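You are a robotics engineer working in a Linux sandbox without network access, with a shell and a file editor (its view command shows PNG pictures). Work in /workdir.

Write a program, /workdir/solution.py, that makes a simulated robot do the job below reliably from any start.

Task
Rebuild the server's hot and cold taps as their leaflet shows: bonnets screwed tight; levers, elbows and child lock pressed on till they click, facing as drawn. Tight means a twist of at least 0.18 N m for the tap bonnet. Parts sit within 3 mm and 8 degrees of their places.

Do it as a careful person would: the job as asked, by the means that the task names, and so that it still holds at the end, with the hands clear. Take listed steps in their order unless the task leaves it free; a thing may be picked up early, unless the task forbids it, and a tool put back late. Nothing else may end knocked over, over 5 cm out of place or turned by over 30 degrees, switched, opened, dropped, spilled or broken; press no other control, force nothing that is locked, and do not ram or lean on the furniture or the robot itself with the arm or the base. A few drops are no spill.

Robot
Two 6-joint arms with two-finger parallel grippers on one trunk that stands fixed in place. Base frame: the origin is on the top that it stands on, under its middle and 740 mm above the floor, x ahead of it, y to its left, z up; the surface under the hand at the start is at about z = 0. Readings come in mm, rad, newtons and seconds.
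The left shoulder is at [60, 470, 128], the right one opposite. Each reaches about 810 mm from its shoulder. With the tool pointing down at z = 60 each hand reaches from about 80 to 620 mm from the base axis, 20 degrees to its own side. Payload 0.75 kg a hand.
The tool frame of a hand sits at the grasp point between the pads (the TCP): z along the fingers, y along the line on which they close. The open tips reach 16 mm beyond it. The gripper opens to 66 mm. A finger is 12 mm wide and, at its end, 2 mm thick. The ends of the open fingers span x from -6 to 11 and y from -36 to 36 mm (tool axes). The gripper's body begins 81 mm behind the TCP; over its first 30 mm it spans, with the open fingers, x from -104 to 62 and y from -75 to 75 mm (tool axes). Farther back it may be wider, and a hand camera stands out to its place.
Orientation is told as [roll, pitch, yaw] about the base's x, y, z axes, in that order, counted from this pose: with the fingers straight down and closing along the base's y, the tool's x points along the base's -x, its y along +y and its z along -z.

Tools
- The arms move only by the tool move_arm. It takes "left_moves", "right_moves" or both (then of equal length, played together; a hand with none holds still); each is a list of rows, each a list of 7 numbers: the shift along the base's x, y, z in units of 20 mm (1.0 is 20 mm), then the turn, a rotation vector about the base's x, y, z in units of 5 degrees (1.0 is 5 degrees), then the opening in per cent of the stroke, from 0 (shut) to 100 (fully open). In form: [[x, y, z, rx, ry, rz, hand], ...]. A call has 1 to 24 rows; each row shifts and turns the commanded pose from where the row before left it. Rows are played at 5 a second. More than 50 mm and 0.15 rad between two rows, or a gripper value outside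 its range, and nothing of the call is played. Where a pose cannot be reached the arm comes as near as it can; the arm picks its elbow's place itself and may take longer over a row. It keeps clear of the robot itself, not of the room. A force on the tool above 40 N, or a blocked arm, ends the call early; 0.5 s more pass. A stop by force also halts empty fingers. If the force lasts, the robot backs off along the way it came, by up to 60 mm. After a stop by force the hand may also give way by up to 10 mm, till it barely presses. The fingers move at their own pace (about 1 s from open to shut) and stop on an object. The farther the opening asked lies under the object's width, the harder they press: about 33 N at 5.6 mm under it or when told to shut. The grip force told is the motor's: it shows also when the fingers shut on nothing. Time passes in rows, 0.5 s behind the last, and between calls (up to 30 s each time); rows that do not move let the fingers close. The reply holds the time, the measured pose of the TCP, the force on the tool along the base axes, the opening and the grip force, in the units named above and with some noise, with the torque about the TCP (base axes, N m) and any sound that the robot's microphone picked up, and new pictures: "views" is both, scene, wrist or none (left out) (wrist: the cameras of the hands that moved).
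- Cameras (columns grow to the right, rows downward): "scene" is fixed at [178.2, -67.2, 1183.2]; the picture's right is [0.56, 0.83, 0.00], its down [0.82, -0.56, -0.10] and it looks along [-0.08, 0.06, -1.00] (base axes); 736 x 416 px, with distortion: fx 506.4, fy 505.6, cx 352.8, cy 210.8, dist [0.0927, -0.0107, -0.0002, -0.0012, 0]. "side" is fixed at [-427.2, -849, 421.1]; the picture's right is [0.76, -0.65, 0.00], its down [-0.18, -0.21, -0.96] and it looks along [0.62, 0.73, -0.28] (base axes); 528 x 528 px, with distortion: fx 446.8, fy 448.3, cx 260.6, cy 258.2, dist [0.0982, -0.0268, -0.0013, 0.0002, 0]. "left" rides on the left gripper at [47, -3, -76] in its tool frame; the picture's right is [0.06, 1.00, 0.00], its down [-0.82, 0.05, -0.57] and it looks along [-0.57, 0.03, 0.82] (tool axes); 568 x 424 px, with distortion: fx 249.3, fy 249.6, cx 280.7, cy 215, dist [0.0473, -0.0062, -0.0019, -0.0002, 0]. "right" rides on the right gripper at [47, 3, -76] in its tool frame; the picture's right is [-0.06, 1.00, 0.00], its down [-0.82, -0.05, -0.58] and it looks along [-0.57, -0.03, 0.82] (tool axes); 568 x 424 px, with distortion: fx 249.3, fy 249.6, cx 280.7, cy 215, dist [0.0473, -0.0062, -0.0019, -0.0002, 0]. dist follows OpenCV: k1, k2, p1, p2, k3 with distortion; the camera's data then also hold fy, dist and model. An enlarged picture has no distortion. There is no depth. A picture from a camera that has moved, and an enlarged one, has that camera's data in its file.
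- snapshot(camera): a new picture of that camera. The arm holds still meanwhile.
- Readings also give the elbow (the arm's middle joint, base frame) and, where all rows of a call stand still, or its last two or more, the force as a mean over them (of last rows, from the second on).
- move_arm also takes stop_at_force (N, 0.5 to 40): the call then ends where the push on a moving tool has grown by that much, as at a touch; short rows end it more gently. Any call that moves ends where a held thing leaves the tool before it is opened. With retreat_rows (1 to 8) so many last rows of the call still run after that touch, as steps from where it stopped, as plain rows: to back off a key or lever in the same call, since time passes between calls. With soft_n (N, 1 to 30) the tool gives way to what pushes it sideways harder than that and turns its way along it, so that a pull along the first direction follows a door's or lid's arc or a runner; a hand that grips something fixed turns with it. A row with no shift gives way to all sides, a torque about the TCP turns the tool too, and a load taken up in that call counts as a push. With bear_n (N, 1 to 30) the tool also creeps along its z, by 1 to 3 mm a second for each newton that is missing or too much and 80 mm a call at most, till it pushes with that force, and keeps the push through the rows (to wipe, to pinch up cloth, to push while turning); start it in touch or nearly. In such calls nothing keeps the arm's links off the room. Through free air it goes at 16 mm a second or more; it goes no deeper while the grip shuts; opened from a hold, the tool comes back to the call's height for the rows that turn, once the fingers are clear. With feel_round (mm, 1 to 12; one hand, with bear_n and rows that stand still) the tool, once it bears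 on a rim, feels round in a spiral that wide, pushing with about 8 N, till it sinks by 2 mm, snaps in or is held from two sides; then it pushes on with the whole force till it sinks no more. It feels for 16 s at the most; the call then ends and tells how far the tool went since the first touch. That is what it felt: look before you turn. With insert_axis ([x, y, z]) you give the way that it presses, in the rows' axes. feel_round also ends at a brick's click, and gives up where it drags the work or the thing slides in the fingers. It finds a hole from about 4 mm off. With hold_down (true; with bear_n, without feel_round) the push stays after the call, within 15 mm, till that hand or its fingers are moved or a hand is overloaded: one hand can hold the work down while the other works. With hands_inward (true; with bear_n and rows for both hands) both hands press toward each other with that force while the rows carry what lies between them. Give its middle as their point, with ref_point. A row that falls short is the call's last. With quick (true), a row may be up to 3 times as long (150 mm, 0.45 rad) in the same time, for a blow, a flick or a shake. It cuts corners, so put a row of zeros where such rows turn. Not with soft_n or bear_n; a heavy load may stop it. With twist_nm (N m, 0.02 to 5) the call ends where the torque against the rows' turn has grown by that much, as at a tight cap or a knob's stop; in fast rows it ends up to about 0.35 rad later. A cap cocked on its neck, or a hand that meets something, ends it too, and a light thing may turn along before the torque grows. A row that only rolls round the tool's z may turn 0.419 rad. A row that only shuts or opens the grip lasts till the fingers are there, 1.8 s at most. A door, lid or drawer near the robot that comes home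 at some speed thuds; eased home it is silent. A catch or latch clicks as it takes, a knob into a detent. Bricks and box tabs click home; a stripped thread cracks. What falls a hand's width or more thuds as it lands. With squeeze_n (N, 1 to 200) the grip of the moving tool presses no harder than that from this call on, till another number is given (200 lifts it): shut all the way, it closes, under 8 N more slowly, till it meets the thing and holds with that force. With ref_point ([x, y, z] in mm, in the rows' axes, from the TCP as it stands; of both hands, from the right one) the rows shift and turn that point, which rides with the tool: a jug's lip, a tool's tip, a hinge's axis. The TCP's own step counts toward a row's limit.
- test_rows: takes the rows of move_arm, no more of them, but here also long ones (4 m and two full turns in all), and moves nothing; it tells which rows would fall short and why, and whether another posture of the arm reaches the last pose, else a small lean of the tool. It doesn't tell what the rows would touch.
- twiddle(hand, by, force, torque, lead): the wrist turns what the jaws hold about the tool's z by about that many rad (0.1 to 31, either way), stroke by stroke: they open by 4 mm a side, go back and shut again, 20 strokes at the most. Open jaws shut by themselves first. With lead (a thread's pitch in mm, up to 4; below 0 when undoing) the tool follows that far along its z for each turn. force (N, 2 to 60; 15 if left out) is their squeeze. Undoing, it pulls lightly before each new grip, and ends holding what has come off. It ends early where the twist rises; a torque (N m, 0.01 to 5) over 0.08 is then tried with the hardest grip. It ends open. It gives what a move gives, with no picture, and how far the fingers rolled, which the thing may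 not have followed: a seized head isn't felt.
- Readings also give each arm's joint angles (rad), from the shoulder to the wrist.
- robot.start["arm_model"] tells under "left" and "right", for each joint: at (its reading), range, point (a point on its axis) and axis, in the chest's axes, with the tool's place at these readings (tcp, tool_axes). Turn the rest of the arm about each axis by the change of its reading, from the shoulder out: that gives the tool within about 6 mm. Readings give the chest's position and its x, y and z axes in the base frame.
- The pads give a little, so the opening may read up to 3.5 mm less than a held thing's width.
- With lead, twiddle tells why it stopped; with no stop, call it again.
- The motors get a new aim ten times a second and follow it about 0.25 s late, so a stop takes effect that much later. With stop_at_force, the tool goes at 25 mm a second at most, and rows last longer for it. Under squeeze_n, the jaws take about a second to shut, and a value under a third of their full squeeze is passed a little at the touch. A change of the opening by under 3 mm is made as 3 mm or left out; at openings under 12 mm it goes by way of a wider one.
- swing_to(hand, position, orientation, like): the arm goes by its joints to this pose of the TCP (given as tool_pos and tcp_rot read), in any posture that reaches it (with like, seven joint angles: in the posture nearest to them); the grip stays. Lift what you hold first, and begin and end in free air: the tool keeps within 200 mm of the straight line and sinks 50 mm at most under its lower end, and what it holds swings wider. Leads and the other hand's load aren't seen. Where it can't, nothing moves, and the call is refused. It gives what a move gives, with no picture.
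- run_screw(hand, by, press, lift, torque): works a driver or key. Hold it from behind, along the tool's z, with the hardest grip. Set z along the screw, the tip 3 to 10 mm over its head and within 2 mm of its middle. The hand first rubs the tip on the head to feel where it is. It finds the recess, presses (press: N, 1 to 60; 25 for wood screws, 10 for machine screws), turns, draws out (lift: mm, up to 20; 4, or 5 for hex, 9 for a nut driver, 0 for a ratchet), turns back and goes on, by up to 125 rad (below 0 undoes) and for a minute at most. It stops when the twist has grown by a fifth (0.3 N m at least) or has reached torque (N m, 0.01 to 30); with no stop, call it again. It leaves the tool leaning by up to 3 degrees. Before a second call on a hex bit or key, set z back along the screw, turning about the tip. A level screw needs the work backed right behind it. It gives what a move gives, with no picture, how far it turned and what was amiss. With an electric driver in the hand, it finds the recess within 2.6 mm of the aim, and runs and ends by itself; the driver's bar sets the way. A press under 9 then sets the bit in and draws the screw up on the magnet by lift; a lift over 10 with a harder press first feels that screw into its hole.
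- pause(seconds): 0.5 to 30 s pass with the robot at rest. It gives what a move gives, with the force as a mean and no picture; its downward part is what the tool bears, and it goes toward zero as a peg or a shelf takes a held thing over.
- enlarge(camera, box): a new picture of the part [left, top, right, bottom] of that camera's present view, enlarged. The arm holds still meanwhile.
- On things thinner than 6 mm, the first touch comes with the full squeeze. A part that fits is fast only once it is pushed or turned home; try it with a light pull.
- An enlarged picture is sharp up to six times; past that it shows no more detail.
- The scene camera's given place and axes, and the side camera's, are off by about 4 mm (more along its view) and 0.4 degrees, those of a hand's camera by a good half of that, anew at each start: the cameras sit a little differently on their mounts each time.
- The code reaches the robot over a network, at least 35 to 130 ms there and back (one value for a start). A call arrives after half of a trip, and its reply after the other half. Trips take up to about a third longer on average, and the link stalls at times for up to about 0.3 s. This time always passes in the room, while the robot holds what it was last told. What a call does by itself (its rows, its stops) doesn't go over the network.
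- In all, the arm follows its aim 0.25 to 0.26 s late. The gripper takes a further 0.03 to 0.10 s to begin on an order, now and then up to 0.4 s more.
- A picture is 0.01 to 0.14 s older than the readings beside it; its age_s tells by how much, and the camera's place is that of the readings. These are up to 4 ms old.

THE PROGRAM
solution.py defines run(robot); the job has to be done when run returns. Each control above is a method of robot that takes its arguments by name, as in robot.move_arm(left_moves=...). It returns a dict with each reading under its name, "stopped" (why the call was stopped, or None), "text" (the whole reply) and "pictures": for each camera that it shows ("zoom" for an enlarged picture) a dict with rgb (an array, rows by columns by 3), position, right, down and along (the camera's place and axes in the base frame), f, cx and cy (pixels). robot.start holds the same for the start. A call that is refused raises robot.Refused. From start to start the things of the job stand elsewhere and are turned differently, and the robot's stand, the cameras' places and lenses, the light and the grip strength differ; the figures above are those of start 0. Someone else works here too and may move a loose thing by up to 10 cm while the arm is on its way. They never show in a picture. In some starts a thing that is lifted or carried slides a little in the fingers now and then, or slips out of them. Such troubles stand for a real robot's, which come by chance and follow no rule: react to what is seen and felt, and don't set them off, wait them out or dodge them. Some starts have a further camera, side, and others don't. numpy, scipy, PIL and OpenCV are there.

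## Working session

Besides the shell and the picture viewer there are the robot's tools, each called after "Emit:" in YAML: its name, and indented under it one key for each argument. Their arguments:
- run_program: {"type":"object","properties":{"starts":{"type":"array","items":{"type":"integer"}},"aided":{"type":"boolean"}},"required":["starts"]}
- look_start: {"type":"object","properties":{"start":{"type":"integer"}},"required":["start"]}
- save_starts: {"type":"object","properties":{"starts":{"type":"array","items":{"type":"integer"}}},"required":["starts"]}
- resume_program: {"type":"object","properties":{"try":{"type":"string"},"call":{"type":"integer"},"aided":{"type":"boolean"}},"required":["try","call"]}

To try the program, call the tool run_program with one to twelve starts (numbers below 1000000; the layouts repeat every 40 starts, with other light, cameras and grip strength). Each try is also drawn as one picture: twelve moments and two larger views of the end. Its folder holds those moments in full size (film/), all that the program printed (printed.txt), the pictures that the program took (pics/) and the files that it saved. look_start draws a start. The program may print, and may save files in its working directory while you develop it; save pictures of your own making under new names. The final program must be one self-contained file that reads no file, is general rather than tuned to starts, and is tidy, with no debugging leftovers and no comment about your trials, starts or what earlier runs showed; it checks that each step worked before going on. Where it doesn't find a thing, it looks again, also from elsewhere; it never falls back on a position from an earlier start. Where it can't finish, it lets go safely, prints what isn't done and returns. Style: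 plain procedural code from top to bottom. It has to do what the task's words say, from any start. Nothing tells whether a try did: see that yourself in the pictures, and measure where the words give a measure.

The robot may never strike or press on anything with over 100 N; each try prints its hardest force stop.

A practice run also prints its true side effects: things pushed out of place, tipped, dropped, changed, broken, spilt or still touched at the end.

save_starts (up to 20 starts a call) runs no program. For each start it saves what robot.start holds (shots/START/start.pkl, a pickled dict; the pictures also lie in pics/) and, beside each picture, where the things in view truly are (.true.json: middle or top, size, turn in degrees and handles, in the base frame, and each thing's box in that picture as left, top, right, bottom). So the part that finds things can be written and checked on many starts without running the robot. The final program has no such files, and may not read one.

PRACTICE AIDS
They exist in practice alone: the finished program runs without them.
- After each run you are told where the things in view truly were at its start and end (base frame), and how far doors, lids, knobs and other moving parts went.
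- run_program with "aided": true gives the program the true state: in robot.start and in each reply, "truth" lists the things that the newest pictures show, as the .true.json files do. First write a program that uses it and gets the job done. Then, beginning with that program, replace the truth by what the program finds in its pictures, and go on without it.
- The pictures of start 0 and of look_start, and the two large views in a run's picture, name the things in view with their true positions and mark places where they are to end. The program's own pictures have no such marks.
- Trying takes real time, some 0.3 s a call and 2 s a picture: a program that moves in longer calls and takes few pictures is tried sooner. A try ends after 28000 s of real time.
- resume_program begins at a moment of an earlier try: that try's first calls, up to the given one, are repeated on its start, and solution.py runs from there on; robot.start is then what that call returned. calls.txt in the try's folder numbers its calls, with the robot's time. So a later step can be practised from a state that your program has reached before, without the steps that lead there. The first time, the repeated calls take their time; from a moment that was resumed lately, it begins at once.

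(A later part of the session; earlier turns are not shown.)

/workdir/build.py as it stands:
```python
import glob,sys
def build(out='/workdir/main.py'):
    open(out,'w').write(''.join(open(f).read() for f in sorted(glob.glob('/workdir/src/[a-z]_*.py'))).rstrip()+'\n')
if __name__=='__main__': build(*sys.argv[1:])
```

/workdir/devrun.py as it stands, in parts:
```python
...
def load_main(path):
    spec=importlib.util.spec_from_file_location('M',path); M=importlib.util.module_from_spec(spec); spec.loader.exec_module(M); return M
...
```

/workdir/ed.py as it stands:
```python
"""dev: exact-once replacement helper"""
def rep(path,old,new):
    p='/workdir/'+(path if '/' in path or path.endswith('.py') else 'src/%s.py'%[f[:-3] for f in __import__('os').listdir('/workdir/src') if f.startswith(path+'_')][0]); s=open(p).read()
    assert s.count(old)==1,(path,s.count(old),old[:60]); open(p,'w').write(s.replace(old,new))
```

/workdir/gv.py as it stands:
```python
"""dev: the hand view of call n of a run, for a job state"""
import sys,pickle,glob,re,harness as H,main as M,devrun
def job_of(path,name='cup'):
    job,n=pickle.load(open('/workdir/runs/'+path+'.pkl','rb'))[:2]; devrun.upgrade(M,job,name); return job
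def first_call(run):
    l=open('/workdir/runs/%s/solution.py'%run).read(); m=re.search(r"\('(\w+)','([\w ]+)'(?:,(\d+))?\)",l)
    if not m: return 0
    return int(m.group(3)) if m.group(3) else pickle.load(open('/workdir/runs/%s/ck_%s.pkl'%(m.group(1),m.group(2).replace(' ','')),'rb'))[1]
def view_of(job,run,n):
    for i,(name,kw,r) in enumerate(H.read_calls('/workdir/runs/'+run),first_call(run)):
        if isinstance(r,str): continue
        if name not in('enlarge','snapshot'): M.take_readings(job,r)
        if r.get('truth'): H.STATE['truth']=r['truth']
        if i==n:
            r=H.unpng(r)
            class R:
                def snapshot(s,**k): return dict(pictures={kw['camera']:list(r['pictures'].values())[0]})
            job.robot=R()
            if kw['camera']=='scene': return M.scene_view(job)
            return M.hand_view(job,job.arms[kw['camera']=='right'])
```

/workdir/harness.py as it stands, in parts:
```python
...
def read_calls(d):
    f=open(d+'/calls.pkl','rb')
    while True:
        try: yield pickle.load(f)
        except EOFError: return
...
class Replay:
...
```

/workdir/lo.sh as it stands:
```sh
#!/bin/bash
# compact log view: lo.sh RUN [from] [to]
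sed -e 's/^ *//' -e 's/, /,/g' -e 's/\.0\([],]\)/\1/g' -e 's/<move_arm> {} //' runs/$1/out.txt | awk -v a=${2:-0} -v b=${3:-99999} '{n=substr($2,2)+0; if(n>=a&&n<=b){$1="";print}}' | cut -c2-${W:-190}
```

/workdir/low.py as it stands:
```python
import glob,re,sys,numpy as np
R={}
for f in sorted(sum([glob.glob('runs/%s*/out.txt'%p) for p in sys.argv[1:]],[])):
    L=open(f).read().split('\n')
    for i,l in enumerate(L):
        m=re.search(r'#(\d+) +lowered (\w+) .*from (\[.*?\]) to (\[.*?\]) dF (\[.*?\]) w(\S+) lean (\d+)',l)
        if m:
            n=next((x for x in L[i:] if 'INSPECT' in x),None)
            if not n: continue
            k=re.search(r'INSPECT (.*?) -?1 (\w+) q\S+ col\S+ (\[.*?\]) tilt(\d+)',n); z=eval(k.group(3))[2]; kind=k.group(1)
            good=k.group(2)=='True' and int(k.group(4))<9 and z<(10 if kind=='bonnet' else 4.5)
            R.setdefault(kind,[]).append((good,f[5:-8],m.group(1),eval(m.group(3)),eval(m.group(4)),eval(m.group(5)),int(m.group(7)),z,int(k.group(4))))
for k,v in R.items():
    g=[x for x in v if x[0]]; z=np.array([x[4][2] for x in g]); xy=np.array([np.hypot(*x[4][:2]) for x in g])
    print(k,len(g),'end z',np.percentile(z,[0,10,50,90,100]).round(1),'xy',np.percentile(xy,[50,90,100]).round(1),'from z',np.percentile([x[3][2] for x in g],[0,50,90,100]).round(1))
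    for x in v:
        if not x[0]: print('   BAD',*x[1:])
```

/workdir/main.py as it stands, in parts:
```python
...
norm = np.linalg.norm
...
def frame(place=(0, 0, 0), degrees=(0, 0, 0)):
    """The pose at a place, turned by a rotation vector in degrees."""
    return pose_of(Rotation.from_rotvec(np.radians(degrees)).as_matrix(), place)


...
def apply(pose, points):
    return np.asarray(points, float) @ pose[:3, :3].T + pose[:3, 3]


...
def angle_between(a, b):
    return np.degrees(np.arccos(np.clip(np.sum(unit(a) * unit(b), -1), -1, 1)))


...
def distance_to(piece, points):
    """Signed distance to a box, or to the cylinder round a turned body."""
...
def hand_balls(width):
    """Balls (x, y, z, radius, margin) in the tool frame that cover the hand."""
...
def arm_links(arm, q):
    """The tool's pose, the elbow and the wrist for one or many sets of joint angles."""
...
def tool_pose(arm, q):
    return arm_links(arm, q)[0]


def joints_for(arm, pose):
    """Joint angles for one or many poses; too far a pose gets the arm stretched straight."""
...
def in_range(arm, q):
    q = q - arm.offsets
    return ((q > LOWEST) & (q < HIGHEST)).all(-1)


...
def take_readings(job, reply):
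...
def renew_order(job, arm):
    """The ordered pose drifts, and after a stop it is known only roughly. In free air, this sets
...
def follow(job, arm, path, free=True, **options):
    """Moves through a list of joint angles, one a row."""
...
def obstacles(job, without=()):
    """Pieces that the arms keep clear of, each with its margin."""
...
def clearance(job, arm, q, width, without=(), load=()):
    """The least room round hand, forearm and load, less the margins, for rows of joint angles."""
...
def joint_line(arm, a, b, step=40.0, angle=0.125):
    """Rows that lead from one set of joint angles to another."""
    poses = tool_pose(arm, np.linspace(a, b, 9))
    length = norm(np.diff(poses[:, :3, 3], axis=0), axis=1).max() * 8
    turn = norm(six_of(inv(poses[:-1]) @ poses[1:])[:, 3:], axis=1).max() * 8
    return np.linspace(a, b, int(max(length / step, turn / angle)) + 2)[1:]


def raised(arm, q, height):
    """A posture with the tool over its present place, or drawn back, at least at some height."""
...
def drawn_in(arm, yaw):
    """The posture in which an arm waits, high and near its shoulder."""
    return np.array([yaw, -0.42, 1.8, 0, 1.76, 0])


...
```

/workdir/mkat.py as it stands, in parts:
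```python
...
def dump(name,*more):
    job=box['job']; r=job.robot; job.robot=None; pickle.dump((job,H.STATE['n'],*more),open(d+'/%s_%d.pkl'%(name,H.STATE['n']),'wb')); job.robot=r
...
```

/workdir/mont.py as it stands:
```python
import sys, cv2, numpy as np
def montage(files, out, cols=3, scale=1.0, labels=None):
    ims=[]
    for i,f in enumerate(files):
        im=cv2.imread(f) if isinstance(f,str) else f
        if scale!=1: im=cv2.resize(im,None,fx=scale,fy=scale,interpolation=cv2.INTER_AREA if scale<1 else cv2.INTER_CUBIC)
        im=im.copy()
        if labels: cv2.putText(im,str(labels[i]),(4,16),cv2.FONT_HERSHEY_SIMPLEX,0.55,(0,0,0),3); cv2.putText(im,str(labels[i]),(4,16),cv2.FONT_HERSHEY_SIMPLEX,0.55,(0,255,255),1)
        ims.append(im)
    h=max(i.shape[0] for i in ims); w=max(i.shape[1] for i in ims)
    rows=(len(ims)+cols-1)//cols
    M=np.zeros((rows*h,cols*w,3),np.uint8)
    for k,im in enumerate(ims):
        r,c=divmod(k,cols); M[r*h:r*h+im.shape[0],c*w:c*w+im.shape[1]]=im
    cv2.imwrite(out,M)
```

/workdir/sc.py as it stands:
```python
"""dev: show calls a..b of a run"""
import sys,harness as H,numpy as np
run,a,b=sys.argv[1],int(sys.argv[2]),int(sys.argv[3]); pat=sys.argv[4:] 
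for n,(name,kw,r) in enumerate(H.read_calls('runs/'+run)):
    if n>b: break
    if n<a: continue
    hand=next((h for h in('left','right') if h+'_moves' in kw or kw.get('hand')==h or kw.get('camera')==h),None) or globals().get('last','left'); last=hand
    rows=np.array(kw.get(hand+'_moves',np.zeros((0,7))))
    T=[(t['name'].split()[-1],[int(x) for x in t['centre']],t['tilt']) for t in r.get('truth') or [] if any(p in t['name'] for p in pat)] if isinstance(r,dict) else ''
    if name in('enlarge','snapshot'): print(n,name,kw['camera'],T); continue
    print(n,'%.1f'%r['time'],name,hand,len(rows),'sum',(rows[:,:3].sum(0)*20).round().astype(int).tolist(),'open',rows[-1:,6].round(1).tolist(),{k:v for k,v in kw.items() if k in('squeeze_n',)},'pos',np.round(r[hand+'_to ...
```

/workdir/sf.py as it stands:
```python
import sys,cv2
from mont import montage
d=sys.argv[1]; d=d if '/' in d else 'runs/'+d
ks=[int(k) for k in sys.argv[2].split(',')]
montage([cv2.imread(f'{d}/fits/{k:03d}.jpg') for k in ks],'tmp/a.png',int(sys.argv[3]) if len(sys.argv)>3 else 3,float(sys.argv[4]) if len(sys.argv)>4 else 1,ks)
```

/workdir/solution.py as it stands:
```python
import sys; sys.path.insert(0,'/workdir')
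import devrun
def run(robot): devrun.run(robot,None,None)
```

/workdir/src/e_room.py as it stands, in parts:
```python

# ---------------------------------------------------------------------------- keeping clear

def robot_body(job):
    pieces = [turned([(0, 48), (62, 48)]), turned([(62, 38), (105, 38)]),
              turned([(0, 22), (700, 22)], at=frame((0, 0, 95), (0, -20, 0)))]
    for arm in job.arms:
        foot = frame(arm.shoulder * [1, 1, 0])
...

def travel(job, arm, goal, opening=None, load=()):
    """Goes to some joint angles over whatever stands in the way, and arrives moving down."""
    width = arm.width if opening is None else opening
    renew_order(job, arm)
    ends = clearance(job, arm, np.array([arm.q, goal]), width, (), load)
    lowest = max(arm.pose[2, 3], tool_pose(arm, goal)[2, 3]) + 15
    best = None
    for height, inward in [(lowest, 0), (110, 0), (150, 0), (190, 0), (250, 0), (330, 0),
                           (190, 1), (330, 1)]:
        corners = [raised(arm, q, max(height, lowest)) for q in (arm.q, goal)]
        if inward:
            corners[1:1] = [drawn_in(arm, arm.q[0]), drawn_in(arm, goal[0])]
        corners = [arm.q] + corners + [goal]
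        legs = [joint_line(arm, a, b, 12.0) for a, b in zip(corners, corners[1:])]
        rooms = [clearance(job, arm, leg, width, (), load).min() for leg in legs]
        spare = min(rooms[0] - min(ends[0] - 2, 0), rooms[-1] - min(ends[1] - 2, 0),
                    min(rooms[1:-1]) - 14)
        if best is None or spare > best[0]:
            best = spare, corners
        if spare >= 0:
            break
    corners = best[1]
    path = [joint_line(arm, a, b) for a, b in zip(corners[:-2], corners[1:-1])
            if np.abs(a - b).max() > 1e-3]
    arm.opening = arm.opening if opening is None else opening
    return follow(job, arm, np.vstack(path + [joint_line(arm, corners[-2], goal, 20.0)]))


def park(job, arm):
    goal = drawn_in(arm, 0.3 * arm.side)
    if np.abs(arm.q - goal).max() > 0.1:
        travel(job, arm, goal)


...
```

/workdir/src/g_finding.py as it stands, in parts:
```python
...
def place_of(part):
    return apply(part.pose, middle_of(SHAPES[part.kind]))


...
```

```bash
cd /workdir && python sc.py 053_start1036 937 960 "red tap" lock | cut -c1-260; python sf.py 053_start1036 142,143,144,145,146,151 3 0.8
```

```text
937 enlarge right [('lever', [271, 88, 108], 0), ('button', [293, 89, 131], 0), ('block', [358, 251, 10], 0)]
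938 1457.5 move_arm right 1 sum [1, -3, 25] open [0.0] {} pos [293, 90, 141] w 16.7 f 22.2 F [8, 23, 4] [] [('lever', [271, 88, 108], 0), ('button', [292, 88, 128], 0), ('block', [358, 251, 10], 0)]
939 1458.3 move_arm right 1 sum [0, 0, 0] open [0.0] {} pos [293, 89, 142] w 16.7 f 22.8 F [8, 23, 4] [] [('lever', [271, 88, 108], 0), ('button', [292, 87, 129], 0), ('block', [358, 251, 10], 0)]
940 1459.1 move_arm right 1 sum [1, 2, -22] open [0.0] {} pos [294, 90, 142] w 16.7 f 21.9 F [-7, -16, -4] [] [('lever', [271, 88, 108], 0), ('button', [293, 88, 129], 0), ('block', [358, 251, 10], 0)]
941 1463.8 move_arm right 20 sum [-3, -1, 17] open [0.0] {} pos [294, 91, 139] w 16.7 f 22.0 F [4, 12, 1] [] [('lever', [271, 88, 108], 0), ('button', [292, 89, 127], 1), ('block', [358, 251, 10], 0)]
942 1465.0 move_arm right 2 sum [2, 2, -7] open [0.0] {} pos [294, 91, 151] w 16.7 f 22.1 F [-7, -19, -4] [] [('lever', [271, 88, 108], 0), ('button', [293, 89, 138], 1), ('block', [358, 251, 10], 0)]
943 1465.8 swing_to right 0 sum [0, 0, 0] open [] {} pos [294, 92, 152] w 16.7 f 22.0 F [4, 13, 6] [] [('lever', [271, 88, 108], 0), ('button', [292, 90, 139], 1), ('block', [358, 251, 10], 0)]
944 1467.1 move_arm right 3 sum [-1, -1, -12] open [0.0] {} pos [295, 88, 152] w 16.7 f 21.3 F [-4, -11, -3] [] [('lever', [271, 88, 108], 0), ('button', [293, 86, 139], 1), ('block', [358, 251, 10], 0)]
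945 enlarge right [('lever', [271, 88, 108], 0), ('button', [293, 86, 139], 1), ('block', [358, 251, 10], 0)]
946 1468.3 move_arm right 1 sum [2, -2, 14] open [0.0] {'squeeze_n': 25} pos [294, 89, 163] w 16.7 f 22.5 F [-2, -3, 0] [] [('lever', [271, 88, 108], 0), ('button', [293, 87, 150], 0), ('block', [358, 251, 10], 0)]
947 1469.9 move_arm right 4 sum [-2, 2, 4] open [0.0] {} pos [295, 91, 145] w 16.7 f 22.4 F [8, 22, 6] [] [('lever', [271, 88, 108], 0), ('button', [294, 90, 132], 1), ('block', [358, 251, 10], 0)]
948 enlarge right [('lever', [271, 88, 108], 0), ('button', [294, 90, 132], 1), ('block', [358, 251, 10], 0)]
949 1471.4 move_arm right 2 sum [0, -2, -3] open [0.0] {} pos [294, 90, 143] w 16.7 f 22.2 F [8, 22, 4] [] [('lever', [271, 88, 108], 0), ('button', [293, 88, 130], 1), ('block', [358, 251, 10], 0)]
950 1472.2 move_arm right 1 sum [0, -1, 0] open [0.0] {} pos [294, 89, 142] w 16.7 f 21.9 F [8, 22, 4] [] [('lever', [271, 88, 108], 0), ('button', [293, 88, 130], 1), ('block', [358, 251, 10], 0)]
951 1473.0 move_arm right 1 sum [1, 2, -22] open [0.0] {} pos [294, 89, 143] w 16.7 f 22.1 F [-6, -18, -5] [] [('lever', [271, 88, 108], 0), ('button', [293, 88, 130], 1), ('block', [358, 251, 10], 0)]
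952 1473.8 move_arm right 1 sum [-1, 0, 0] open [0.0] {} pos [294, 89, 143] w 16.7 f 21.5 F [-2, -6, 0] [] [('lever', [271, 88, 108], 0), ('button', [292, 88, 130], 1), ('block', [358, 251, 10], 0)]
953 1474.7 move_arm right 1 sum [0, 0, 0] open [0.0] {} pos [294, 89, 143] w 16.7 f 22.1 F [-2, -6, 0] [] [('lever', [271, 88, 108], 0), ('button', [292, 88, 130], 1), ('block', [358, 251, 10], 0)]
954 1492.2 move_arm right 3 sum [0, 0, 0] open [0.0] {} pos [293, 95, 132] w 16.7 f 22.5 F [3, -10, 12] ['the right tool went since the first touch: [-0.9, 4.4, -5.8]', 'heard: pop'] [('lever', [271, 90, 109], 9), ('button', [292, 92, 123], 7), ('block', [358,
955 1493.0 move_arm right 1 sum [0, 0, 0] open [0.0] {} pos [293, 95, 132] w 16.7 f 22.1 F [2, -8, 13] [] [('lever', [271, 90, 109], 9), ('button', [292, 92, 123], 7), ('block', [358, 251, 10], 0)]
956 1495.2 move_arm right 1 sum [0, 0, 0] open [39.4] {} pos [291, 97, 129] w 26.5 f 2.6 F [3, -4, 10] [] [('lever', [271, 86, 109], 0), ('button', [291, 89, 123], 0), ('block', [358, 251, 10], 0)]
957 1496.9 move_arm right 5 sum [-3, 2, 21] open [39.4] {} pos [284, 101, 135] w 25.8 f 0.3 F [-5, -19, -5] [] [('lever', [269, 81, 106], 18), ('button', [282, 87, 127], 16), ('block', [358, 251, 10], 0)]
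958 1497.7 swing_to right 0 sum [0, 0, 0] open [] {} pos [284, 101, 137] w 25.8 f 0.1 F [-2, -6, -5] [] [('lever', [268, 81, 106], 22), ('button', [280, 88, 127], 22), ('block', [358, 251, 10], 0)]
959 1498.6 swing_to right 0 sum [0, 0, 0] open [] {} pos [283, 100, 138] w 25.8 f 0.1 F [-3, -6, -6] [] [('lever', [268, 81, 106], 23), ('button', [280, 87, 127], 28), ('block', [358, 251, 10], 0)]
960 1500.6 move_arm right 7 sum [1, -31, 31] open [100.0] {} pos [285, 70, 183] w 65.6 f 0.1 F [3, 9, 4] [] [('lever', [268, 81, 106], 23), ('button', [280, 88, 126], 23), ('block', [358, 251, 10], 0)]
```

View /workdir/tmp/a.png

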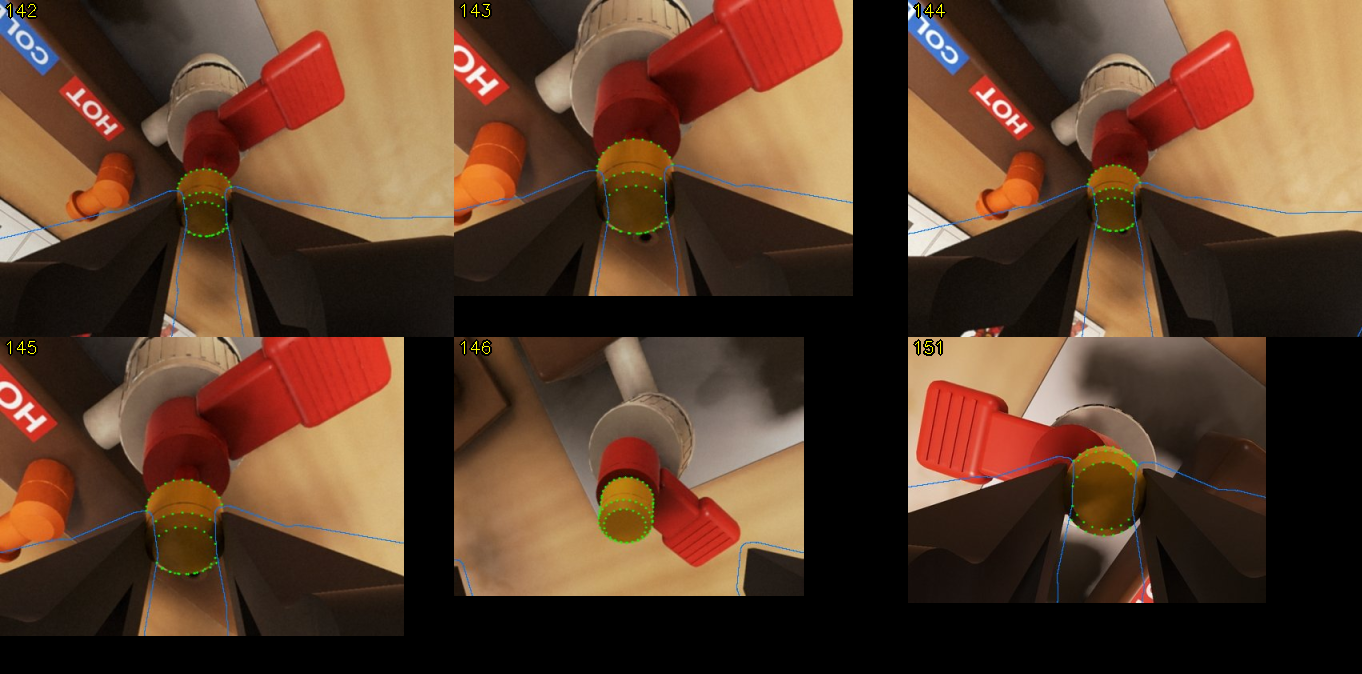

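```bash
cd /workdir && python sc.py 053_start1028 878 896 "red tap" "blue tap" | cut -c1-230; python low.py 043 045 053 | cut -c1-200; cat > t83.py <<'EOF'
from gv import *
import numpy as np
job=job_of('053_start1028/ck_bluelever','blue lever')
for i,(name,kw,r) in enumerate(H.read_calls('runs/053_start1028')):
    if i in(883,894):
        M.take_readings(job,r); arm=job.arms[i==894]
        pose,elbow,wrist=M.arm_links(arm,arm.q)
        print(i,arm.hand,'q',arm.q.round(2),'tool',pose[:3,3].round(),'z',pose[:3,2].round(2),'x',pose[:3,0].round(2),'wrist',wrist.round(),'elbow',elbow.round(),r[arm.hand+'_ft_force'],r[arm.hand+'_torque'],arm.width)
        b=M.hand_balls(arm.width); c=M.apply(pose,b[:,:3]); L=[]
        for piece,m in M.obstacles(job):
            g=M.distance_to(piece,c)-b[:,3]; L.append((g.min().round(1),M.apply(piece.at,piece.middle).round().tolist(),b[g.argmin()].round().tolist()))
        print(*sorted(L)[:4],sep='\n')
print([(t.kind,M.place_of(t).round().tolist()) for t in job.things if t.side is None])
EOF
./py t83.py
```

```text
878 enlarge right [('lever', [322, -11, 108], 0), ('lever', [263, -15, 10], 0)]
879 1359.0 swing_to right 0 sum [0, 0, 0] open [] {} pos [337, -16, 176] w 66.0 f 0.1 F [-3, -6, -4] [] [('lever', [322, -11, 108], 0), ('lever', [263, -15, 10], 0)]
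880 1364.4 move_arm right 24 sum [-64, -518, 96] open [100.0] {} pos [276, -532, 283] w 66.0 f 0.1 F [7, -1, 6] [] [('lever', [322, -11, 108], 0), ('lever', [263, -15, 10], 0)]
881 1365.3 swing_to left 0 sum [0, 0, 0] open [] {} pos [269, 534, 287] w 65.6 f 0.1 F [3, 1, 3] [] [('lever', [322, -11, 108], 0), ('lever', [263, -15, 10], 0)]
882 1370.8 move_arm left 24 sum [40, -427, 32] open [47.0] {} pos [308, 109, 321] w 32.6 f 0.2 F [-6, 14, -10] [] [('lever', [322, -11, 108], 0), ('lever', [263, -15, 10], 0)]
883 1374.9 move_arm left 16 sum [-37, -110, -244] open [47.0] {} pos [269, -5, 117] w 31.8 f 0.1 F [-2, 4, 3] ['stopped in row 16 (left hand): the force on the tool passed its limit at 43 N (the readings are from after the stop); 
884 1377.1 move_arm left 7 sum [0, 2, 82] open [47.0] {} pos [269, -8, 185] w 32.6 f 0.1 F [-1, 2, -5] [] [('lever', [322, -11, 108], 0), ('lever', [263, -15, 10], 0)]
885 1378.0 swing_to left 0 sum [0, 0, 0] open [] {} pos [269, -7, 180] w 32.6 f 0.1 F [2, -12, 3] [] [('lever', [322, -11, 108], 0), ('lever', [263, -15, 10], 0)]
886 1390.6 swing_to left 0 sum [0, 0, 0] open [] {} pos [268, -6, 178] w 32.6 f 0.0 F [1, -5, 2] [] [('lever', [322, -11, 108], 0), ('lever', [263, -15, 10], 0)]
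887 1396.0 move_arm left 24 sum [65, 489, 130] open [47.0] {} pos [336, 482, 316] w 32.6 f 0.0 F [8, -1, 6] [] [('lever', [322, -11, 108], 0), ('lever', [263, -15, 10], 0)]
888 1397.8 move_arm left 6 sum [-65, 51, -38] open [47.0] {} pos [272, 535, 281] w 32.6 f 0.0 F [7, 1, 5] [] [('lever', [322, -11, 108], 0), ('lever', [263, -15, 10], 0)]
889 1398.6 swing_to right 0 sum [0, 0, 0] open [] {} pos [275, -532, 282] w 66.0 f 0.0 F [3, -2, 4] [] [('lever', [322, -11, 108], 0), ('lever', [263, -15, 10], 0)]
890 1404.0 move_arm right 24 sum [-12, 519, -57] open [100.0] {} pos [260, -12, 228] w 66.0 f 0.1 F [1, 1, 5] [] [('lever', [322, -11, 108], 0), ('lever', [263, -15, 10], 0)]
891 1405.8 move_arm right 6 sum [-5, -13, -96] open [100.0] {} pos [256, -27, 112] w 66.0 f 0.1 F [5, 12, 0] [] [('lever', [322, -11, 108], 0), ('lever', [263, -15, 10], 0)]
892 enlarge right [('lever', [322, -11, 108], 0), ('lever', [263, -15, 10], 0)]
893 1419.0 swing_to right 0 sum [0, 0, 0] open [] {} pos [256, -28, 113] w 66.0 f 0.0 F [-3, -6, -3] [] [('lever', [322, -11, 108], 0), ('lever', [263, -15, 10], 0)]
894 1422.3 move_arm right 12 sum [15, 25, -45] open [47.0] {} pos [272, -1, 122] w 30.8 f 0.0 F [-3, -10, -3] ['stopped in row 12 (right hand): the force on the tool passed its limit at 59 N (the readings are from after the stop);
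895 1424.3 move_arm right 7 sum [1, 0, 81] open [47.0] {} pos [275, 2, 184] w 30.8 f 0.0 F [1, 1, -6] [] [('lever', [322, -11, 108], 0), ('lever', [263, -15, 10], 0)]
896 1425.2 swing_to right 0 sum [0, 0, 0] open [] {} pos [276, 2, 184] w 30.8 f 0.1 F [2, 7, 2] [] [('lever', [322, -11, 108], 0), ('lever', [263, -15, 10], 0)]
cup 77 end z [-3.8 -1.4  0.2  2.7  5.3] xy [0.7 1.3 1.9] from z [-1.7 -0.1  0.9  2.4]
   BAD 043_start1018 66 [-0.2, -0.0, 0.2] [0.1, -0.4, 4.3] [4, -5, 9] 9 26.8 11
stem 72 end z [-4.9 -3.  -0.5  1.6  2.3] xy [0.8 1.4 2.1] from z [-1.4 -0.2  0.5  4.3]
spring 75 end z [-7.3 -1.9  0.3  2.5  5.1] xy [0.8 1.7 2.6] from z [-1.6 -0.3  0.9  1.7]
   BAD 043_start1016 204 [-0.3, 0.1, -0.9] [1.3, 0.7, 3.3] [-4, -13, 5] 2 20.9 0
   BAD 043_start1026 232 [0.2, 0.0, 1.4] [1.8, -2.8, 7.8] [2, 0, 4] 45 24.8 0
bonnet 70 end z [-1.7 -1.2 -0.3  2.9  6.9] xy [0.6 1.5 2.6] from z [-1.5  0.   0.9  2.7]
   BAD 045_start1029 429 [-0.2, 0.4, -0.1] [0.9, 3.0, 7.8] [3, 6, 11] 7 15.0 1
   BAD 045_start1029 438 [0.1, -0.1, 0.5] [0.9, 3.3, 6.9] [2, 1, 9] 14 15.0 1
   BAD 045_start1029 447 [0.4, 0.2, 0.1] [1.8, 2.8, 7.8] [-2, -9, 14] 18 15.0 1
   BAD 045_start1036 484 [0.0, 0.3, -1.2] [0.5, -0.0, 1.0] [1, -4, 10] 2 8.4 0
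   BAD 045_start1036 538 [-0.2, -0.2, 0.1] [0.4, -0.4, 3.6] [-4, 4, 7] 1 10.5 0
   BAD 045_start1036 552 [-0.1, 0.4, 0.5] [0.5, -0.4, 3.0] [8, -12, 15] 3 10.5 0
elbow 67 end z [-2.3 -1.2  0.9  6.4  9.9] xy [0.7 1.3 4.1] from z [-1.3 -0.2  0.9  1.5]
   BAD 043_start1009 535 [0.4, 0.1, 0.1] [0.8, -1.1, 5.1] [3, -12, 14] 7 5.9 17
   BAD 043_start1009 560 [0.0, 0.2, 0.3] [2.1, -0.1, 3.5] [7, -15, 12] 7 5.3 14
   BAD 043_start1015 714 [-1.6, 0.8, 0.4] [2.2, -1.0, 8.1] [-8, 12, 8] 1 4.7 3
   BAD 043_start1018 617 [-0.0, -0.2, 0.1] [0.1, -0.4, 5.9] [2, -2, 15] 6 6.3 14
   BAD 045_start1028 715 [0.2, 0.5, 1.7] [1.9, 3.2, 10.4] [17, 26, 5] 8 13.5 1
   BAD 045_start1028 727 [1.2, 1.7, 3.1] [0.9, 3.4, 11.3] [13, 18, 4] 9 13.5 1
   BAD 045_start1028 739 [2.9, 2.6, 6.0] [2.5, 2.8, 11.3] [0, 0, 3] 10 13.5 1
   BAD 045_start1028 831 [1.2, 3.4, 6.5] [1.3, 3.3, 12.2] [0, 1, 1] 8 8.3 22
   BAD 045_start1028 843 [1.8, 4.3, 8.0] [2.4, 4.1, 9.5] [12, 14, 0] 8 8.3 22
   BAD 045_start1028 855 [1.4, 3.3, 6.0] [3.8, 1.4, 6.1] [-4, -7, 6] 8 8.3 22
   BAD 045_start1028 958 [0.2, 1.1, 3.9] [1.1, 2.6, 8.4] [22, 30, 8] 7 13.1 1
   BAD 045_start1028 970 [1.3, 1.6, 1.4] [1.7, 1.4, 9.4] [18, 27, 6] 12 13.1 1
   BAD 045_start1028 982 [0.6, 0.9, 1.9] [2.1, 3.0, 10.7] [12, 18, 7] 17 13.1 1
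   BAD 045_start1030 659 [-0.0, -0.3, 0.8] [0.3, -0.2, 6.4] [-8, 12, 12] 1 12.9 1
   BAD 045_start1030 667 [-0.3, -0.3, -0.6] [2.1, -0.6, 6.9] [-1, 2, 16] 2 12.9 1
   BAD 045_start1030 678 [0.5, 0.1, 1.1] [5.3, -0.9, 10.0] [8, -9, 10] 11 12.9 1
   BAD 045_start1033 555 [-0.6, 1.5, 0.3] [2.8, 0.1, 6.1] [-4, -7, 7] 0 6.9 20
   BAD 045_start1033 564 [-0.4, -0.1, -0.4] [3.8, 1.5, 9.4] [-3, -5, 9] 11 6.9 20
   BAD 045_start1033 571 [-0.2, 0.1, 1.1] [2.9, -0.3, 6.1] [-8, -14, 7] 20 6.9 20
red lever 31 end z [-3.5 -2.4 -0.3  1.9  5.2] xy [0.8 1.4 2.7] from z [-3.6  0.2  1.8  4.7]
blue lever 31 end z [-3.4 -1.9 -0.4  2.2  4.8] xy [0.8 1.3 3.5] from z [-2.3 -0.2  0.6  1.3]
lock 31 end z [-2.2 -1.5  0.7  2.4  3.9] xy [0.6 1.7 2.2] from z [-3.1 -0.2  1.3  2.2]
   BAD 053_start1036 941 [-0.1, -0.1, 0.2] [-0.3, 0.9, 3.2] [12, 28, 5] 15 5.5 23
ring 1 end z [-1.4 -1.4 -1.4 -1.4 -1.4] xy [1.4 1.4 1.4] from z [-0.3 -0.3 -0.3 -0.3]
883 left q [-1.35  0.68  1.03  0.53  1.55  1.24] tool [270.  -7. 113.] z [ 0.47  0.21 -0.86] x [0.74 0.43 0.51] wrist [176. -49. 284.] elbow [111. 242. 325.] [-2.2, 4.1, 3.2] [-0.18, -0.05, -0.01] 31.8
(np.float64(2.3), [304.0, -10.0, 99.0], [8.0, 17.0, 15.0, 1.0, 0.0])
(np.float64(19.1), [323.0, -11.0, 99.0], [8.0, 17.0, 15.0, 1.0, 0.0])
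(np.float64(35.8), [344.0, -13.0, 82.0], [8.0, 17.0, 15.0, 1.0, 0.0])
(np.float64(41.3), [344.0, -12.0, 103.0], [8.0, 17.0, 15.0, 1.0, 0.0])
894 right q [ 1.28  0.32  1.62 -0.52  0.84  1.07] tool [276.  -2. 120.] z [ 0.46  0.28 -0.84] x [-0.75 -0.39 -0.54] wrist [183. -57. 289.] elbow [ 103. -326.  395.] [-3.3, -9.5, -2.6] [0.23, -0.08, 0.15] 30.8
(np.float64(4.0), [304.0, -10.0, 99.0], [-0.0, -17.0, 15.0, 1.0, 0.0])
(np.float64(19.6), [323.0, -11.0, 99.0], [-0.0, -17.0, 15.0, 1.0, 0.0])
(np.float64(36.4), [344.0, -13.0, 82.0], [-0.0, -17.0, 15.0, 1.0, 0.0])
(np.float64(41.1), [344.0, -12.0, 103.0], [-0.0, -17.0, 15.0, 1.0, 0.0])
[('leaflet', [630.0, -19.0, 132.0]), ('block', [365.0, -297.0, 8.0]), ('lock', [303.0, -440.0, 7.0]), ('blue lever', [265.0, -15.0, 9.0]), ('block', [416.0, 199.0, 9.0])]
```

```bash
cd /workdir && cat > mktrav.py <<'EOF'
"""dev: replay runs, store the arguments of each travel"""
import sys,pickle,copy,harness as H,devrun
for run in sys.argv[1:]:
    d='/workdir/runs/'+run; M=devrun.load_main(d+'/main_used.py'); rb=H.Replay(d,open('/dev/null','w')); H.STATE['n']=0; out=[]; tr=M.travel
    def t(job,arm,goal,opening=None,load=()):
        j=M.Record(arms=[M.Record(**{**vars(a),'lens':None}) for a in job.arms],unit=job.unit,things=job.things)
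        out.append(pickle.dumps((H.STATE['n'],j,arm.hand,goal,arm.width if opening is None else opening,load,sys._getframe(1).f_code.co_name)))
        return tr(job,arm,goal,opening,load)
    M.travel=t
    try: M.run(rb)
    except H.Diverged as e: print(run,e)
    pickle.dump(out,open(d+'/travels.pkl','wb')); print(run,len(out),flush=True)
EOF
(./py mktrav.py 053_start1028 053_start1034 > tmp/m1.txt 2>&1 &); ./py mktrav.py 053_start1025 053_start1052; sleep 45; cat tmp/m1.txt; W=185 ./lo.sh 053_start1025 785 812;  W=185 ./lo.sh 053_start1052 606 630
```

```text
Both taps are rebuilt.
053_start1025 140
Both taps are rebuilt.
053_start1052 130
Both taps are rebuilt.
053_start1028 141
#787 closer blue lever[171,358,9] q0.94 -> ['blue lever[168,359,10] q1.02n'] pic120
#787 == blue lever[168,359,10] q1.02n side -1 left cost 1.9 1.0 sort [0,15,0] q [-0.9,-0.2,2.6,0.2,1,0.4]
#790 look True q0.87 col1.00 d [-0.8,-0.1,0.5] pic121
#792 look True q0.86 col0.99 d [-0.1,0,-0.9] pic122
#793 left hand out of reach,approached as far as the arm can: row 2 (row 2: the arm would meet the robot's body; short by 5.0 mm and 0.0 rad)
#795 MOVE FAILED
#798 closer blue lever[167,359,10] q1.02 -> ['blue lever[168,359,10] q1.01n'] pic123
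#798 == blue lever[168,359,10] q1.01n side -1 left cost 3.5 2.1 sort [0,22,0] q [-1.1,-0.2,2.7,0.3,1,0.6]
#800 left hand out of reach,approached as far as the arm can: row 9 (row 9: the arm would meet the robot's body; short by 11.0 mm and 0.0 rad)
#802 MOVE FAILED
#805 closer blue lever[168,359,10] q1.01 -> ['blue lever[168,359,10] q1.02n'] pic124
#805 == blue lever[168,359,10] q1.02n side -1 left cost 3.5 2.9 sort [0,-15,0] q [-0.9,-0.3,2.7,0.2,1,-2.5]
#809 look True q0.89 col1.00 d [-1.4,-0.6,-0.3] pic125
#810 left hand out of reach,approached as far as the arm can: row 3 (row 3: the arm would meet the robot's body; short by 4.0 mm and 0.0 rad)
#812 MOVE FAILED
#616 twist 65..60 lag 0.014 w35.6 [-0.12,-0.2,0.07] [0.1,-0.8,-0.4]
#618 stopped in row 1 (right hand): the force on the tool passed its limit at 40 N [cmd=meas]
#618 twist 55..50 lag 0.026 w35.3 [0.15,-0.25,-0.12] [0.1,-0.6,-1.1]
#619 twist 50..48 lag 0.042 w35.0 [-0.19,0.22,0.56] [0.1,-0.7,-1]
#626 INSPECT bonnet -1 True q0.80 col1.00 [0,0.3,-0.5] tilt0 turn0 us q0.77 [0.1,0.3,0.4] pic92 TRUE [242,-58] z[71,94] yaw136 tilt0
#626 SCREWED True
#626 STEP elbow cpu 93
#626 == elbow[134,60,10] q1.02 up-0.0n side None left cost 16.8 2.1 sort [2,-172,0] q [-1.4,0.4,1.7,0,1.1,0]
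```

```bash
cd /workdir && cat tmp/m1.txt; cat > t84.py <<'EOF'
import sys,pickle,glob,numpy as np,time
import main as M
from main import *
def old(job,arm,goal,width,load):
    ends = clearance(job, arm, np.array([arm.q, goal]), width, (), load)
    lowest = max(arm.pose[2, 3], tool_pose(arm, goal)[2, 3]) + 15
    best = None
    for height, inward in [(lowest, 0), (110, 0), (150, 0), (190, 0), (250, 0), (330, 0),(190, 1), (330, 1)]:
        corners = [raised(arm, q, max(height, lowest)) for q in (arm.q, goal)]
        if inward: corners[1:1] = [drawn_in(arm, arm.q[0]), drawn_in(arm, goal[0])]
        corners = [arm.q] + corners + [goal]
        legs = [joint_line(arm, a, b, 12.0) for a, b in zip(corners, corners[1:])]
        rooms = [clearance(job, arm, leg, width, (), load).min() for leg in legs]
        sp=(rooms[0] - min(ends[0] - 2, 0), min(rooms[1:-1]) - 14, rooms[-1] - min(ends[1] - 2, 0))
        if best is None or min(sp) > min(best[0]): best = sp, height,inward,ends
        if min(sp) >= 0: break
    return best
def cases():
    for f in sorted(glob.glob('runs/*/travels.pkl')):
        for b in pickle.load(open(f,'rb')):
            n,job,hand,goal,width,load,who=pickle.loads(b); yield f.split('/')[1],n,job,job.arms[hand=='right'],goal,width,load,who
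if __name__=='__main__':
    import collections; c=collections.Counter(); t=time.time()
    for run,n,job,arm,goal,width,load,who in cases():
        sp,h,inw,ends=old(job,arm,goal,width,load); c[h if h in(110,150,190,250,330) else 0,inw]+=1
        if min(sp)<0: print(run,n,who,np.round(sp,1),round(h),inw,ends.round(1),'lean',int(angle_between(tool_pose(arm,goal)[:3,2],[0,0,-1])))
    print(c,time.time()-t)
EOF
./py t84.py
```

```text
Both taps are rebuilt.
053_start1028 141
053_start1028 880 pick [30.  16.  -1.2] 302 0 [30.   5.4] lean 30
053_start1028 892 pick [18.5 14.5 -0.5] 150 0 [16.2  0.1] lean 30
053_start1028 903 pick [20.3 -0.2 -0.1] 150 0 [19.2  8.1] lean 52
Counter({(0, 0): 391, (190, 0): 10, (150, 0): 6, (110, 0): 4}) 5.7431299686431885
```

```bash
cd /workdir && cat > tmp/e.py <<'EOF'
from ed import rep
s=open('/workdir/src/e_room.py').read()
a=s.index('def travel('); b=s.index('def park(')
s=s[:a]+'''def backed_out(job, arm, q, width, load):
    """A posture drawn back along the fingers, where that clears the way up past a lever's handle."""
    outs = [joints_for(arm, tool_pose(arm, q) @ frame((0, 0, -back))) for back in (25, 50, 75)]
    outs, risks = [q] + [out for out in outs if in_range(arm, out) and out[2] > 0.4], []
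    for out in outs:
        way = np.vstack([joint_line(arm, q, out, 5)[:-1],
                         joint_line(arm, out, raised(arm, out, OVER_TAPS), 5)])
        risks.append(np.exp(-clearance(job, arm, way, width, (), load) / 3).sum() + 0.1 * len(risks))
    return outs[np.argmin(risks)]


def route(job, arm, goal, width, load):
    """The corners of a way to some joint angles over whatever stands between."""
    ends = np.array([backed_out(job, arm, q, width, load) for q in (arm.q, goal)])
    tight = np.minimum(clearance(job, arm, ends, width, (), load) - 2, 0)
    lowest, best = tool_pose(arm, ends)[:, 2, 3].max() + 15, None
    for height, inward in product((0, 110, 150, 190, 250, 330), [False]) + [(190, 1), (330, 1)]:
        pass
'''+s[b:] if 0 else s[:a]+'''def backed_out(job, arm, q, width, load):
    """A posture drawn back along the fingers, where that clears the way up past a lever's handle."""
    outs = [joints_for(arm, tool_pose(arm, q) @ frame((0, 0, -back))) for back in (25, 50, 75)]
    outs, risks = [q] + [out for out in outs if in_range(arm, out) and out[2] > 0.4], []
    for out in outs:
        way = np.vstack([joint_line(arm, q, out, 5)[:-1],
                         joint_line(arm, out, raised(arm, out, OVER_TAPS), 5)])
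        risks.append(np.exp(-clearance(job, arm, way, width, (), load) / 3).sum() + 0.1 * len(risks))
    return outs[np.argmin(risks)]


def route(job, arm, goal, width, load):
    """The corners of a way to some joint angles over whatever stands between."""
    ends = np.array([backed_out(job, arm, q, width, load) for q in (arm.q, goal)])
    tight = np.minimum(clearance(job, arm, ends, width, (), load) - 2, 0)
    lowest, best = tool_pose(arm, ends)[:, 2, 3].max() + 15, None
    for height, inward in [(0, 0), (110, 0), (150, 0), (190, 0), (250, 0), (330, 0), (190, 1), (330, 1)]:
        height = max(height, lowest)
        up, down = ([q, raised(arm, q, min(height, OVER_TAPS)), raised(arm, q, height)] for q in ends)
        corners = up + [drawn_in(arm, q[0]) for q in ends if inward] + down[::-1]
        rooms = [clearance(job, arm, joint_line(arm, a, b, 12), width, (), load).min()
                 for a, b in zip(corners, corners[1:])]
        spare = min(min(rooms[:2]) - tight[0], min(rooms[2:-2]) - 14, min(rooms[-2:]) - tight[1])
        if best is None or spare > best[0]:
            best = spare, corners
        if spare >= 0:
            break
    return [arm.q] + best[1] + [goal]


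def travel(job, arm, goal, opening=None, load=()):
    """Goes to some joint angles, and arrives moving down; slowly where there is little room."""
    width, path = arm.width if opening is None else opening, []
    renew_order(job, arm)
    corners = route(job, arm, goal, width, load)
    for i, (a, b) in enumerate(zip(corners, corners[1:])):
        if np.abs(a - b).max() > 1e-3 or b is goal and not path:
            room = clearance(job, arm, joint_line(arm, a, b, 12), width, (), load).min()
            step = 10 if room < 8 else 20 if i >= len(corners) - 3 else 40
            path.append(joint_line(arm, a, b, step))
    arm.opening = arm.opening if opening is None else opening
    return follow(job, arm, np.vstack(path))


'''+s[b:]
s=s.replace('''keeping clear

def robot_body''','''keeping clear

OVER_TAPS = 150.0


def robot_body''')
s=s.replace('''        if np.abs(a - b).max() > 1e-3 or b is goal and not path:''','''        if np.abs(a - b).max() > 1e-3:''')
open('/workdir/src/e_room.py','w').write(s)
EOF
./py tmp/e.py && python build.py; cat > t85.py <<'EOF'
from t84 import *
import collections; c=collections.Counter(); t=time.time(); tot=[0,0]
for run,n,job,arm,goal,width,load,who in cases():
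    sp,h,inw,ends=old(job,arm,goal,width,load)
    oc=[arm.q]+[raised(arm,q,max(h,max(arm.pose[2, 3], tool_pose(arm, goal)[2, 3]) + 15)) for q in(arm.q,goal)]+[goal]
    cs=route(job,arm,goal,width,load)
    def prof(cs): return clearance(job,arm,np.vstack([joint_line(arm,a,b,5) for a,b in zip(cs,cs[1:]) if np.abs(a-b).max()>1e-3]),width,(),load)
    po,pn=prof(oc),prof(cs)
    back=[int(round(norm(tool_pose(arm,a)[:3,3]-tool_pose(arm,b)[:3,3]))) for a,b in((cs[0],cs[1]),(cs[-1],cs[-2]))]
    c[tuple(back)]+=1
    if any(back) or pn.min()<min(ends.min()-1.5,6): print(run[4:],n,who,back,'ends',ends.round(1),'old %.1f %d'%(po.min(),(po<5).sum()),'new %.1f %d'%(pn.min(),(pn<5).sum()),'lean',int(angle_between(tool_pose(arm,goal)[:3,2],[0,0,-1])))
print(c,time.time()-t)
EOF
./py t85.py
```

```text
start1025 251 carry [0, 75] ends [19.5 -6. ] old -6.0 3 new -6.0 3 lean 5
start1025 282 carry [0, 50] ends [18.5 -4.9] old -4.9 3 new -4.9 3 lean 5
start1025 310 carry [0, 25] ends [30.  -0.3] old -0.3 2 new -0.3 2 lean 0
start1025 451 carry [0, 25] ends [30.   0.8] old 0.8 2 new 0.8 2 lean 0
start1028 314 carry [0, 75] ends [17.6 -7.5] old -7.5 3 new -7.5 3 lean 5
start1028 349 carry [0, 50] ends [20.2 -5.5] old -5.5 3 new -5.5 3 lean 5
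start1028 388 carry [0, 25] ends [30.  -1.8] old -1.8 2 new -1.8 2 lean 0
start1028 513 carry [0, 25] ends [30.   0.2] old 0.2 2 new 0.2 2 lean 7
start1028 880 pick [0, 50] ends [30.   5.4] old -1.2 9 new 5.4 0 lean 30
start1028 892 pick [0, 50] ends [16.2  0.1] old -2.3 10 new 0.1 3 lean 30
start1028 903 pick [0, 0] ends [19.2  8.1] old -0.2 8 new -0.2 8 lean 52
start1028 916 carry [0, 0] ends [10.7 23.6] old -0.2 7 new 1.3 6 lean 52
start1034 288 carry [0, 75] ends [21.  -5.9] old -5.9 3 new -5.9 3 lean 5
start1034 318 carry [0, 50] ends [20.  -5.2] old -5.2 3 new -5.2 3 lean 5
start1034 354 carry [0, 25] ends [30.   0.5] old 0.5 2 new 0.5 2 lean 0
start1034 494 carry [0, 25] ends [30.  -0.2] old -0.2 2 new -0.2 2 lean 9
start1052 278 carry [0, 50] ends [20.1 -5. ] old -5.0 3 new -5.0 3 lean 5
start1052 310 carry [0, 50] ends [20.3 -5.3] old -5.3 3 new -5.3 3 lean 5
start1052 356 carry [0, 25] ends [20.   0.7] old 0.7 2 new 0.7 2 lean 7
start1052 500 carry [0, 25] ends [23.1  0.3] old 0.3 2 new 0.3 2 lean 9
Counter({(0, 0): 520, (0, 25): 8, (0, 50): 7, (0, 75): 3}) 47.71099591255188
```

```bash
cd /workdir && cat > tmp/e.py <<'EOF'
s=open('/workdir/src/e_room.py').read()
a=s.index('def backed_out('); b=s.index('def park(')
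s=s[:a]+'''def room_along(job, arm, corners, width, load):
    """The least room on each leg of a way."""
    return [clearance(job, arm, np.vstack([a, joint_line(arm, a, b, 8)]), width, (), load).min()
            for a, b in zip(corners, corners[1:])]


def backed_out(job, arm, q, width, load):
    """A posture drawn back along the fingers, where that clears the way up past a lever's handle."""
    outs = [joints_for(arm, tool_pose(arm, q) @ frame((0, 0, -back))) for back in (25, 50, 75)]
    outs = [q] + [out for out in outs if in_range(arm, out) and out[2] > 0.4]
    rooms = [min(room_along(job, arm, [q, out, raised(arm, out, OVER_TAPS)], width, load) + [7]) - i / 4
             for i, out in enumerate(outs)]
    return outs[np.argmax(rooms)]


def route(job, arm, goal, width, load):
    """The corners of a way to some joint angles over whatever stands between, or None."""
    ends = np.array([backed_out(job, arm, q, width, load) for q in (arm.q, goal)])
    tight = np.minimum(clearance(job, arm, ends, width, (), load) - 2, 0)
    lowest, best = tool_pose(arm, ends)[:, 2, 3].max() + 15, (-np.inf, None)
    for height, inward in [(0, 0), (110, 0), (150, 0), (190, 0), (250, 0), (330, 0), (190, 1), (330, 1)]:
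        height = max(height, lowest)
        up, down = ([q, raised(arm, q, min(height, OVER_TAPS)), raised(arm, q, height)] for q in ends)
        corners = up + [drawn_in(arm, q[0]) for q in ends if inward] + down[::-1]
        rooms = room_along(job, arm, corners, width, load)
        spares = min(rooms[:2]) - tight[0], min(rooms[2:-2]) - 14, min(rooms[-2:]) - tight[1]
        if min(spares) > best[0] and spares[2] > -3:
            best = min(spares), [arm.q] + corners + [goal]
        if best[0] >= 0:
            break
    return best[1]


def travel(job, arm, goal, opening=None, load=()):
    """Goes to some joint angles, and arrives moving down; slowly where there is little room."""
    width, path = arm.width if opening is None else opening, []
    renew_order(job, arm)
    corners = route(job, arm, goal, width, load)
    if corners is None:
        return False
    for i, room in enumerate(room_along(job, arm, corners, width, load)):
        step = 10 if room < 8 else 20 if i > len(corners) - 4 else 40
        if np.abs(corners[i + 1] - corners[i]).max() > 1e-3:
            path.append(joint_line(arm, corners[i], corners[i + 1], step))
    arm.opening = arm.opening if opening is None else opening
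    return follow(job, arm, np.vstack(path))


'''+s[b:]
open('/workdir/src/e_room.py','w').write(s)
EOF
./py tmp/e.py && python build.py; ./py t85.py; grep -n "joint_line" main.py
```

```text
start1028 880 pick [0, 25] ends [30.   5.4] old -1.2 9 new 5.4 0 lean 30
start1028 892 pick [0, 25] ends [16.2  0.1] old -2.3 10 new 0.1 3 lean 30
start1028 903 pick [0, 0] ends [19.2  8.1] old -0.2 8 new -0.2 8 lean 52
start1028 916 carry [0, 0] ends [10.7 23.6] old -0.2 7 new 1.3 6 lean 52
Counter({(0, 0): 536, (0, 25): 2}) 59.49901819229126
837:def joint_line(arm, a, b, step=40.0, angle=0.125):
865:    return [clearance(job, arm, np.vstack([a, joint_line(arm, a, b, 8)]), width, (), load).min()
906:            path.append(joint_line(arm, corners[i], corners[i + 1], step))
2293:        follow(job, arm, np.vstack([joint_line(arm, arm.q, drawn), joint_line(arm, drawn, parked)]))
```

```bash
cd /workdir && cat insp.py; cat mkinsp.py; cat t64.py | head -40; ls -la runs/*/insp*.pkl tmp/insp* 2>/dev/null | head -30
```

```text
import pickle,copy,numpy as np,harness as H,main as M
def view_of(e):
    job=copy.deepcopy(e['job']); M.take_readings(job,e['read']); arm=job.arms[M.HANDS.index(e['hand'])]
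    r=H.unpng(copy.deepcopy(e['pic']))
    class R:
        def enlarge(s,**k): return r
        def snapshot(s,**k): return r
    job.robot=R(); tp=M.take_picture; M.take_picture=lambda *a:list(r['pictures'].values())[0]
    v=M.hand_view(job,arm); M.take_picture=tp
    return job,v
"""dev: dataset of inspection views"""
import sys,glob,re,pickle,os,numpy as np,harness as H,main as M
out=[]
for d in sorted(sum([glob.glob('runs/%s*'%p) for p in sys.argv[2:]],[])):
    if not os.path.exists(d+'/ck_cup.pkl'): continue
    want={}; step=None
    for l in open(d+'/out.txt'):
        m=re.search(r'STEP (.*) cpu',l)
        if m: step=m.group(1)
        m=re.search(r'#(\d+) +INSPECT (.*?) (-?1) (\w+) .*?(TRUE.*)?$',l)
        if m: want[int(m.group(1))]=(step,m.group(2),int(m.group(3)),m.group(5))
    last=None
    for n,(name,kw,r) in enumerate(H.read_calls(d)):
        if isinstance(r,str): continue
        if n in want and name in('enlarge','snapshot'):
            step,kind,side,tr=want[n]
            job,_=pickle.load(open(d+'/ck_%s.pkl'%step.replace(' ',''),'rb')); job.reply=None
            for a in job.arms: a.lens.responses={}; a.lens.rgb=a.lens.lab=a.lens.mask=None
            job.scene=None
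            out.append(dict(run=d[5:],n=n,kind=kind,side=side,true=tr,job=job,read=H.strip(last),pic=r,hand=kw['camera']))
        if name not in('enlarge','snapshot'): last=r
pickle.dump(out,open(sys.argv[1],'wb')); print(len(out))
from insp import *
import re,sys
D=pickle.load(open('tmp/insp.pkl','rb'))
order=list(M.KINDS)
def test(e,kind):
    job,view=view_of(e); side=e['side']; spec=M.KINDS[kind]
    job.things=[t for t in job.things if t.side]
    for k in order[:order.index(kind)]:
        if side in M.KINDS[k].sides and not any(t.kind==k and t.side==side for t in job.things):
            t=M.thing(k,M.seat_of(job,k,side)); t.side=side; job.things.append(t)
    part=M.thing(kind,M.seat_of(job,kind,side)); h=spec.seat+(3 if kind=='bonnet' else 1 if spec.top else 0)
    f=M.find_on_tap(job,view,part,side,h); part.pose=f.pose
    return '%.2f%s'%(f.quality,'' if M.sits(job,part,side,8) else 'p')
for kind,neg in (('cup',None),('stem','cup'),('spring','stem'),('ring','spring'),('bonnet','ring'),('red lever','bonnet'),('blue lever','bonnet'),('lock','red lever'),('elbow','bonnet')):
    if len(sys.argv)>1 and kind not in sys.argv: continue
    pos=[e for e in D if e['kind']==kind][-36:]
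    print(kind,'POS',' '.join(sorted(test(e,kind) for e in pos)),flush=True)
    if neg: print(kind,'NEG',' '.join(sorted(test(e,kind) for e in [e for e in D if e['kind']==neg and e['side'] in M.KINDS[kind].sides][-16:])),flush=True)
-rw-r--r-- 1 agent agent 110177077 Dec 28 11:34 tmp/insp.pkl
```

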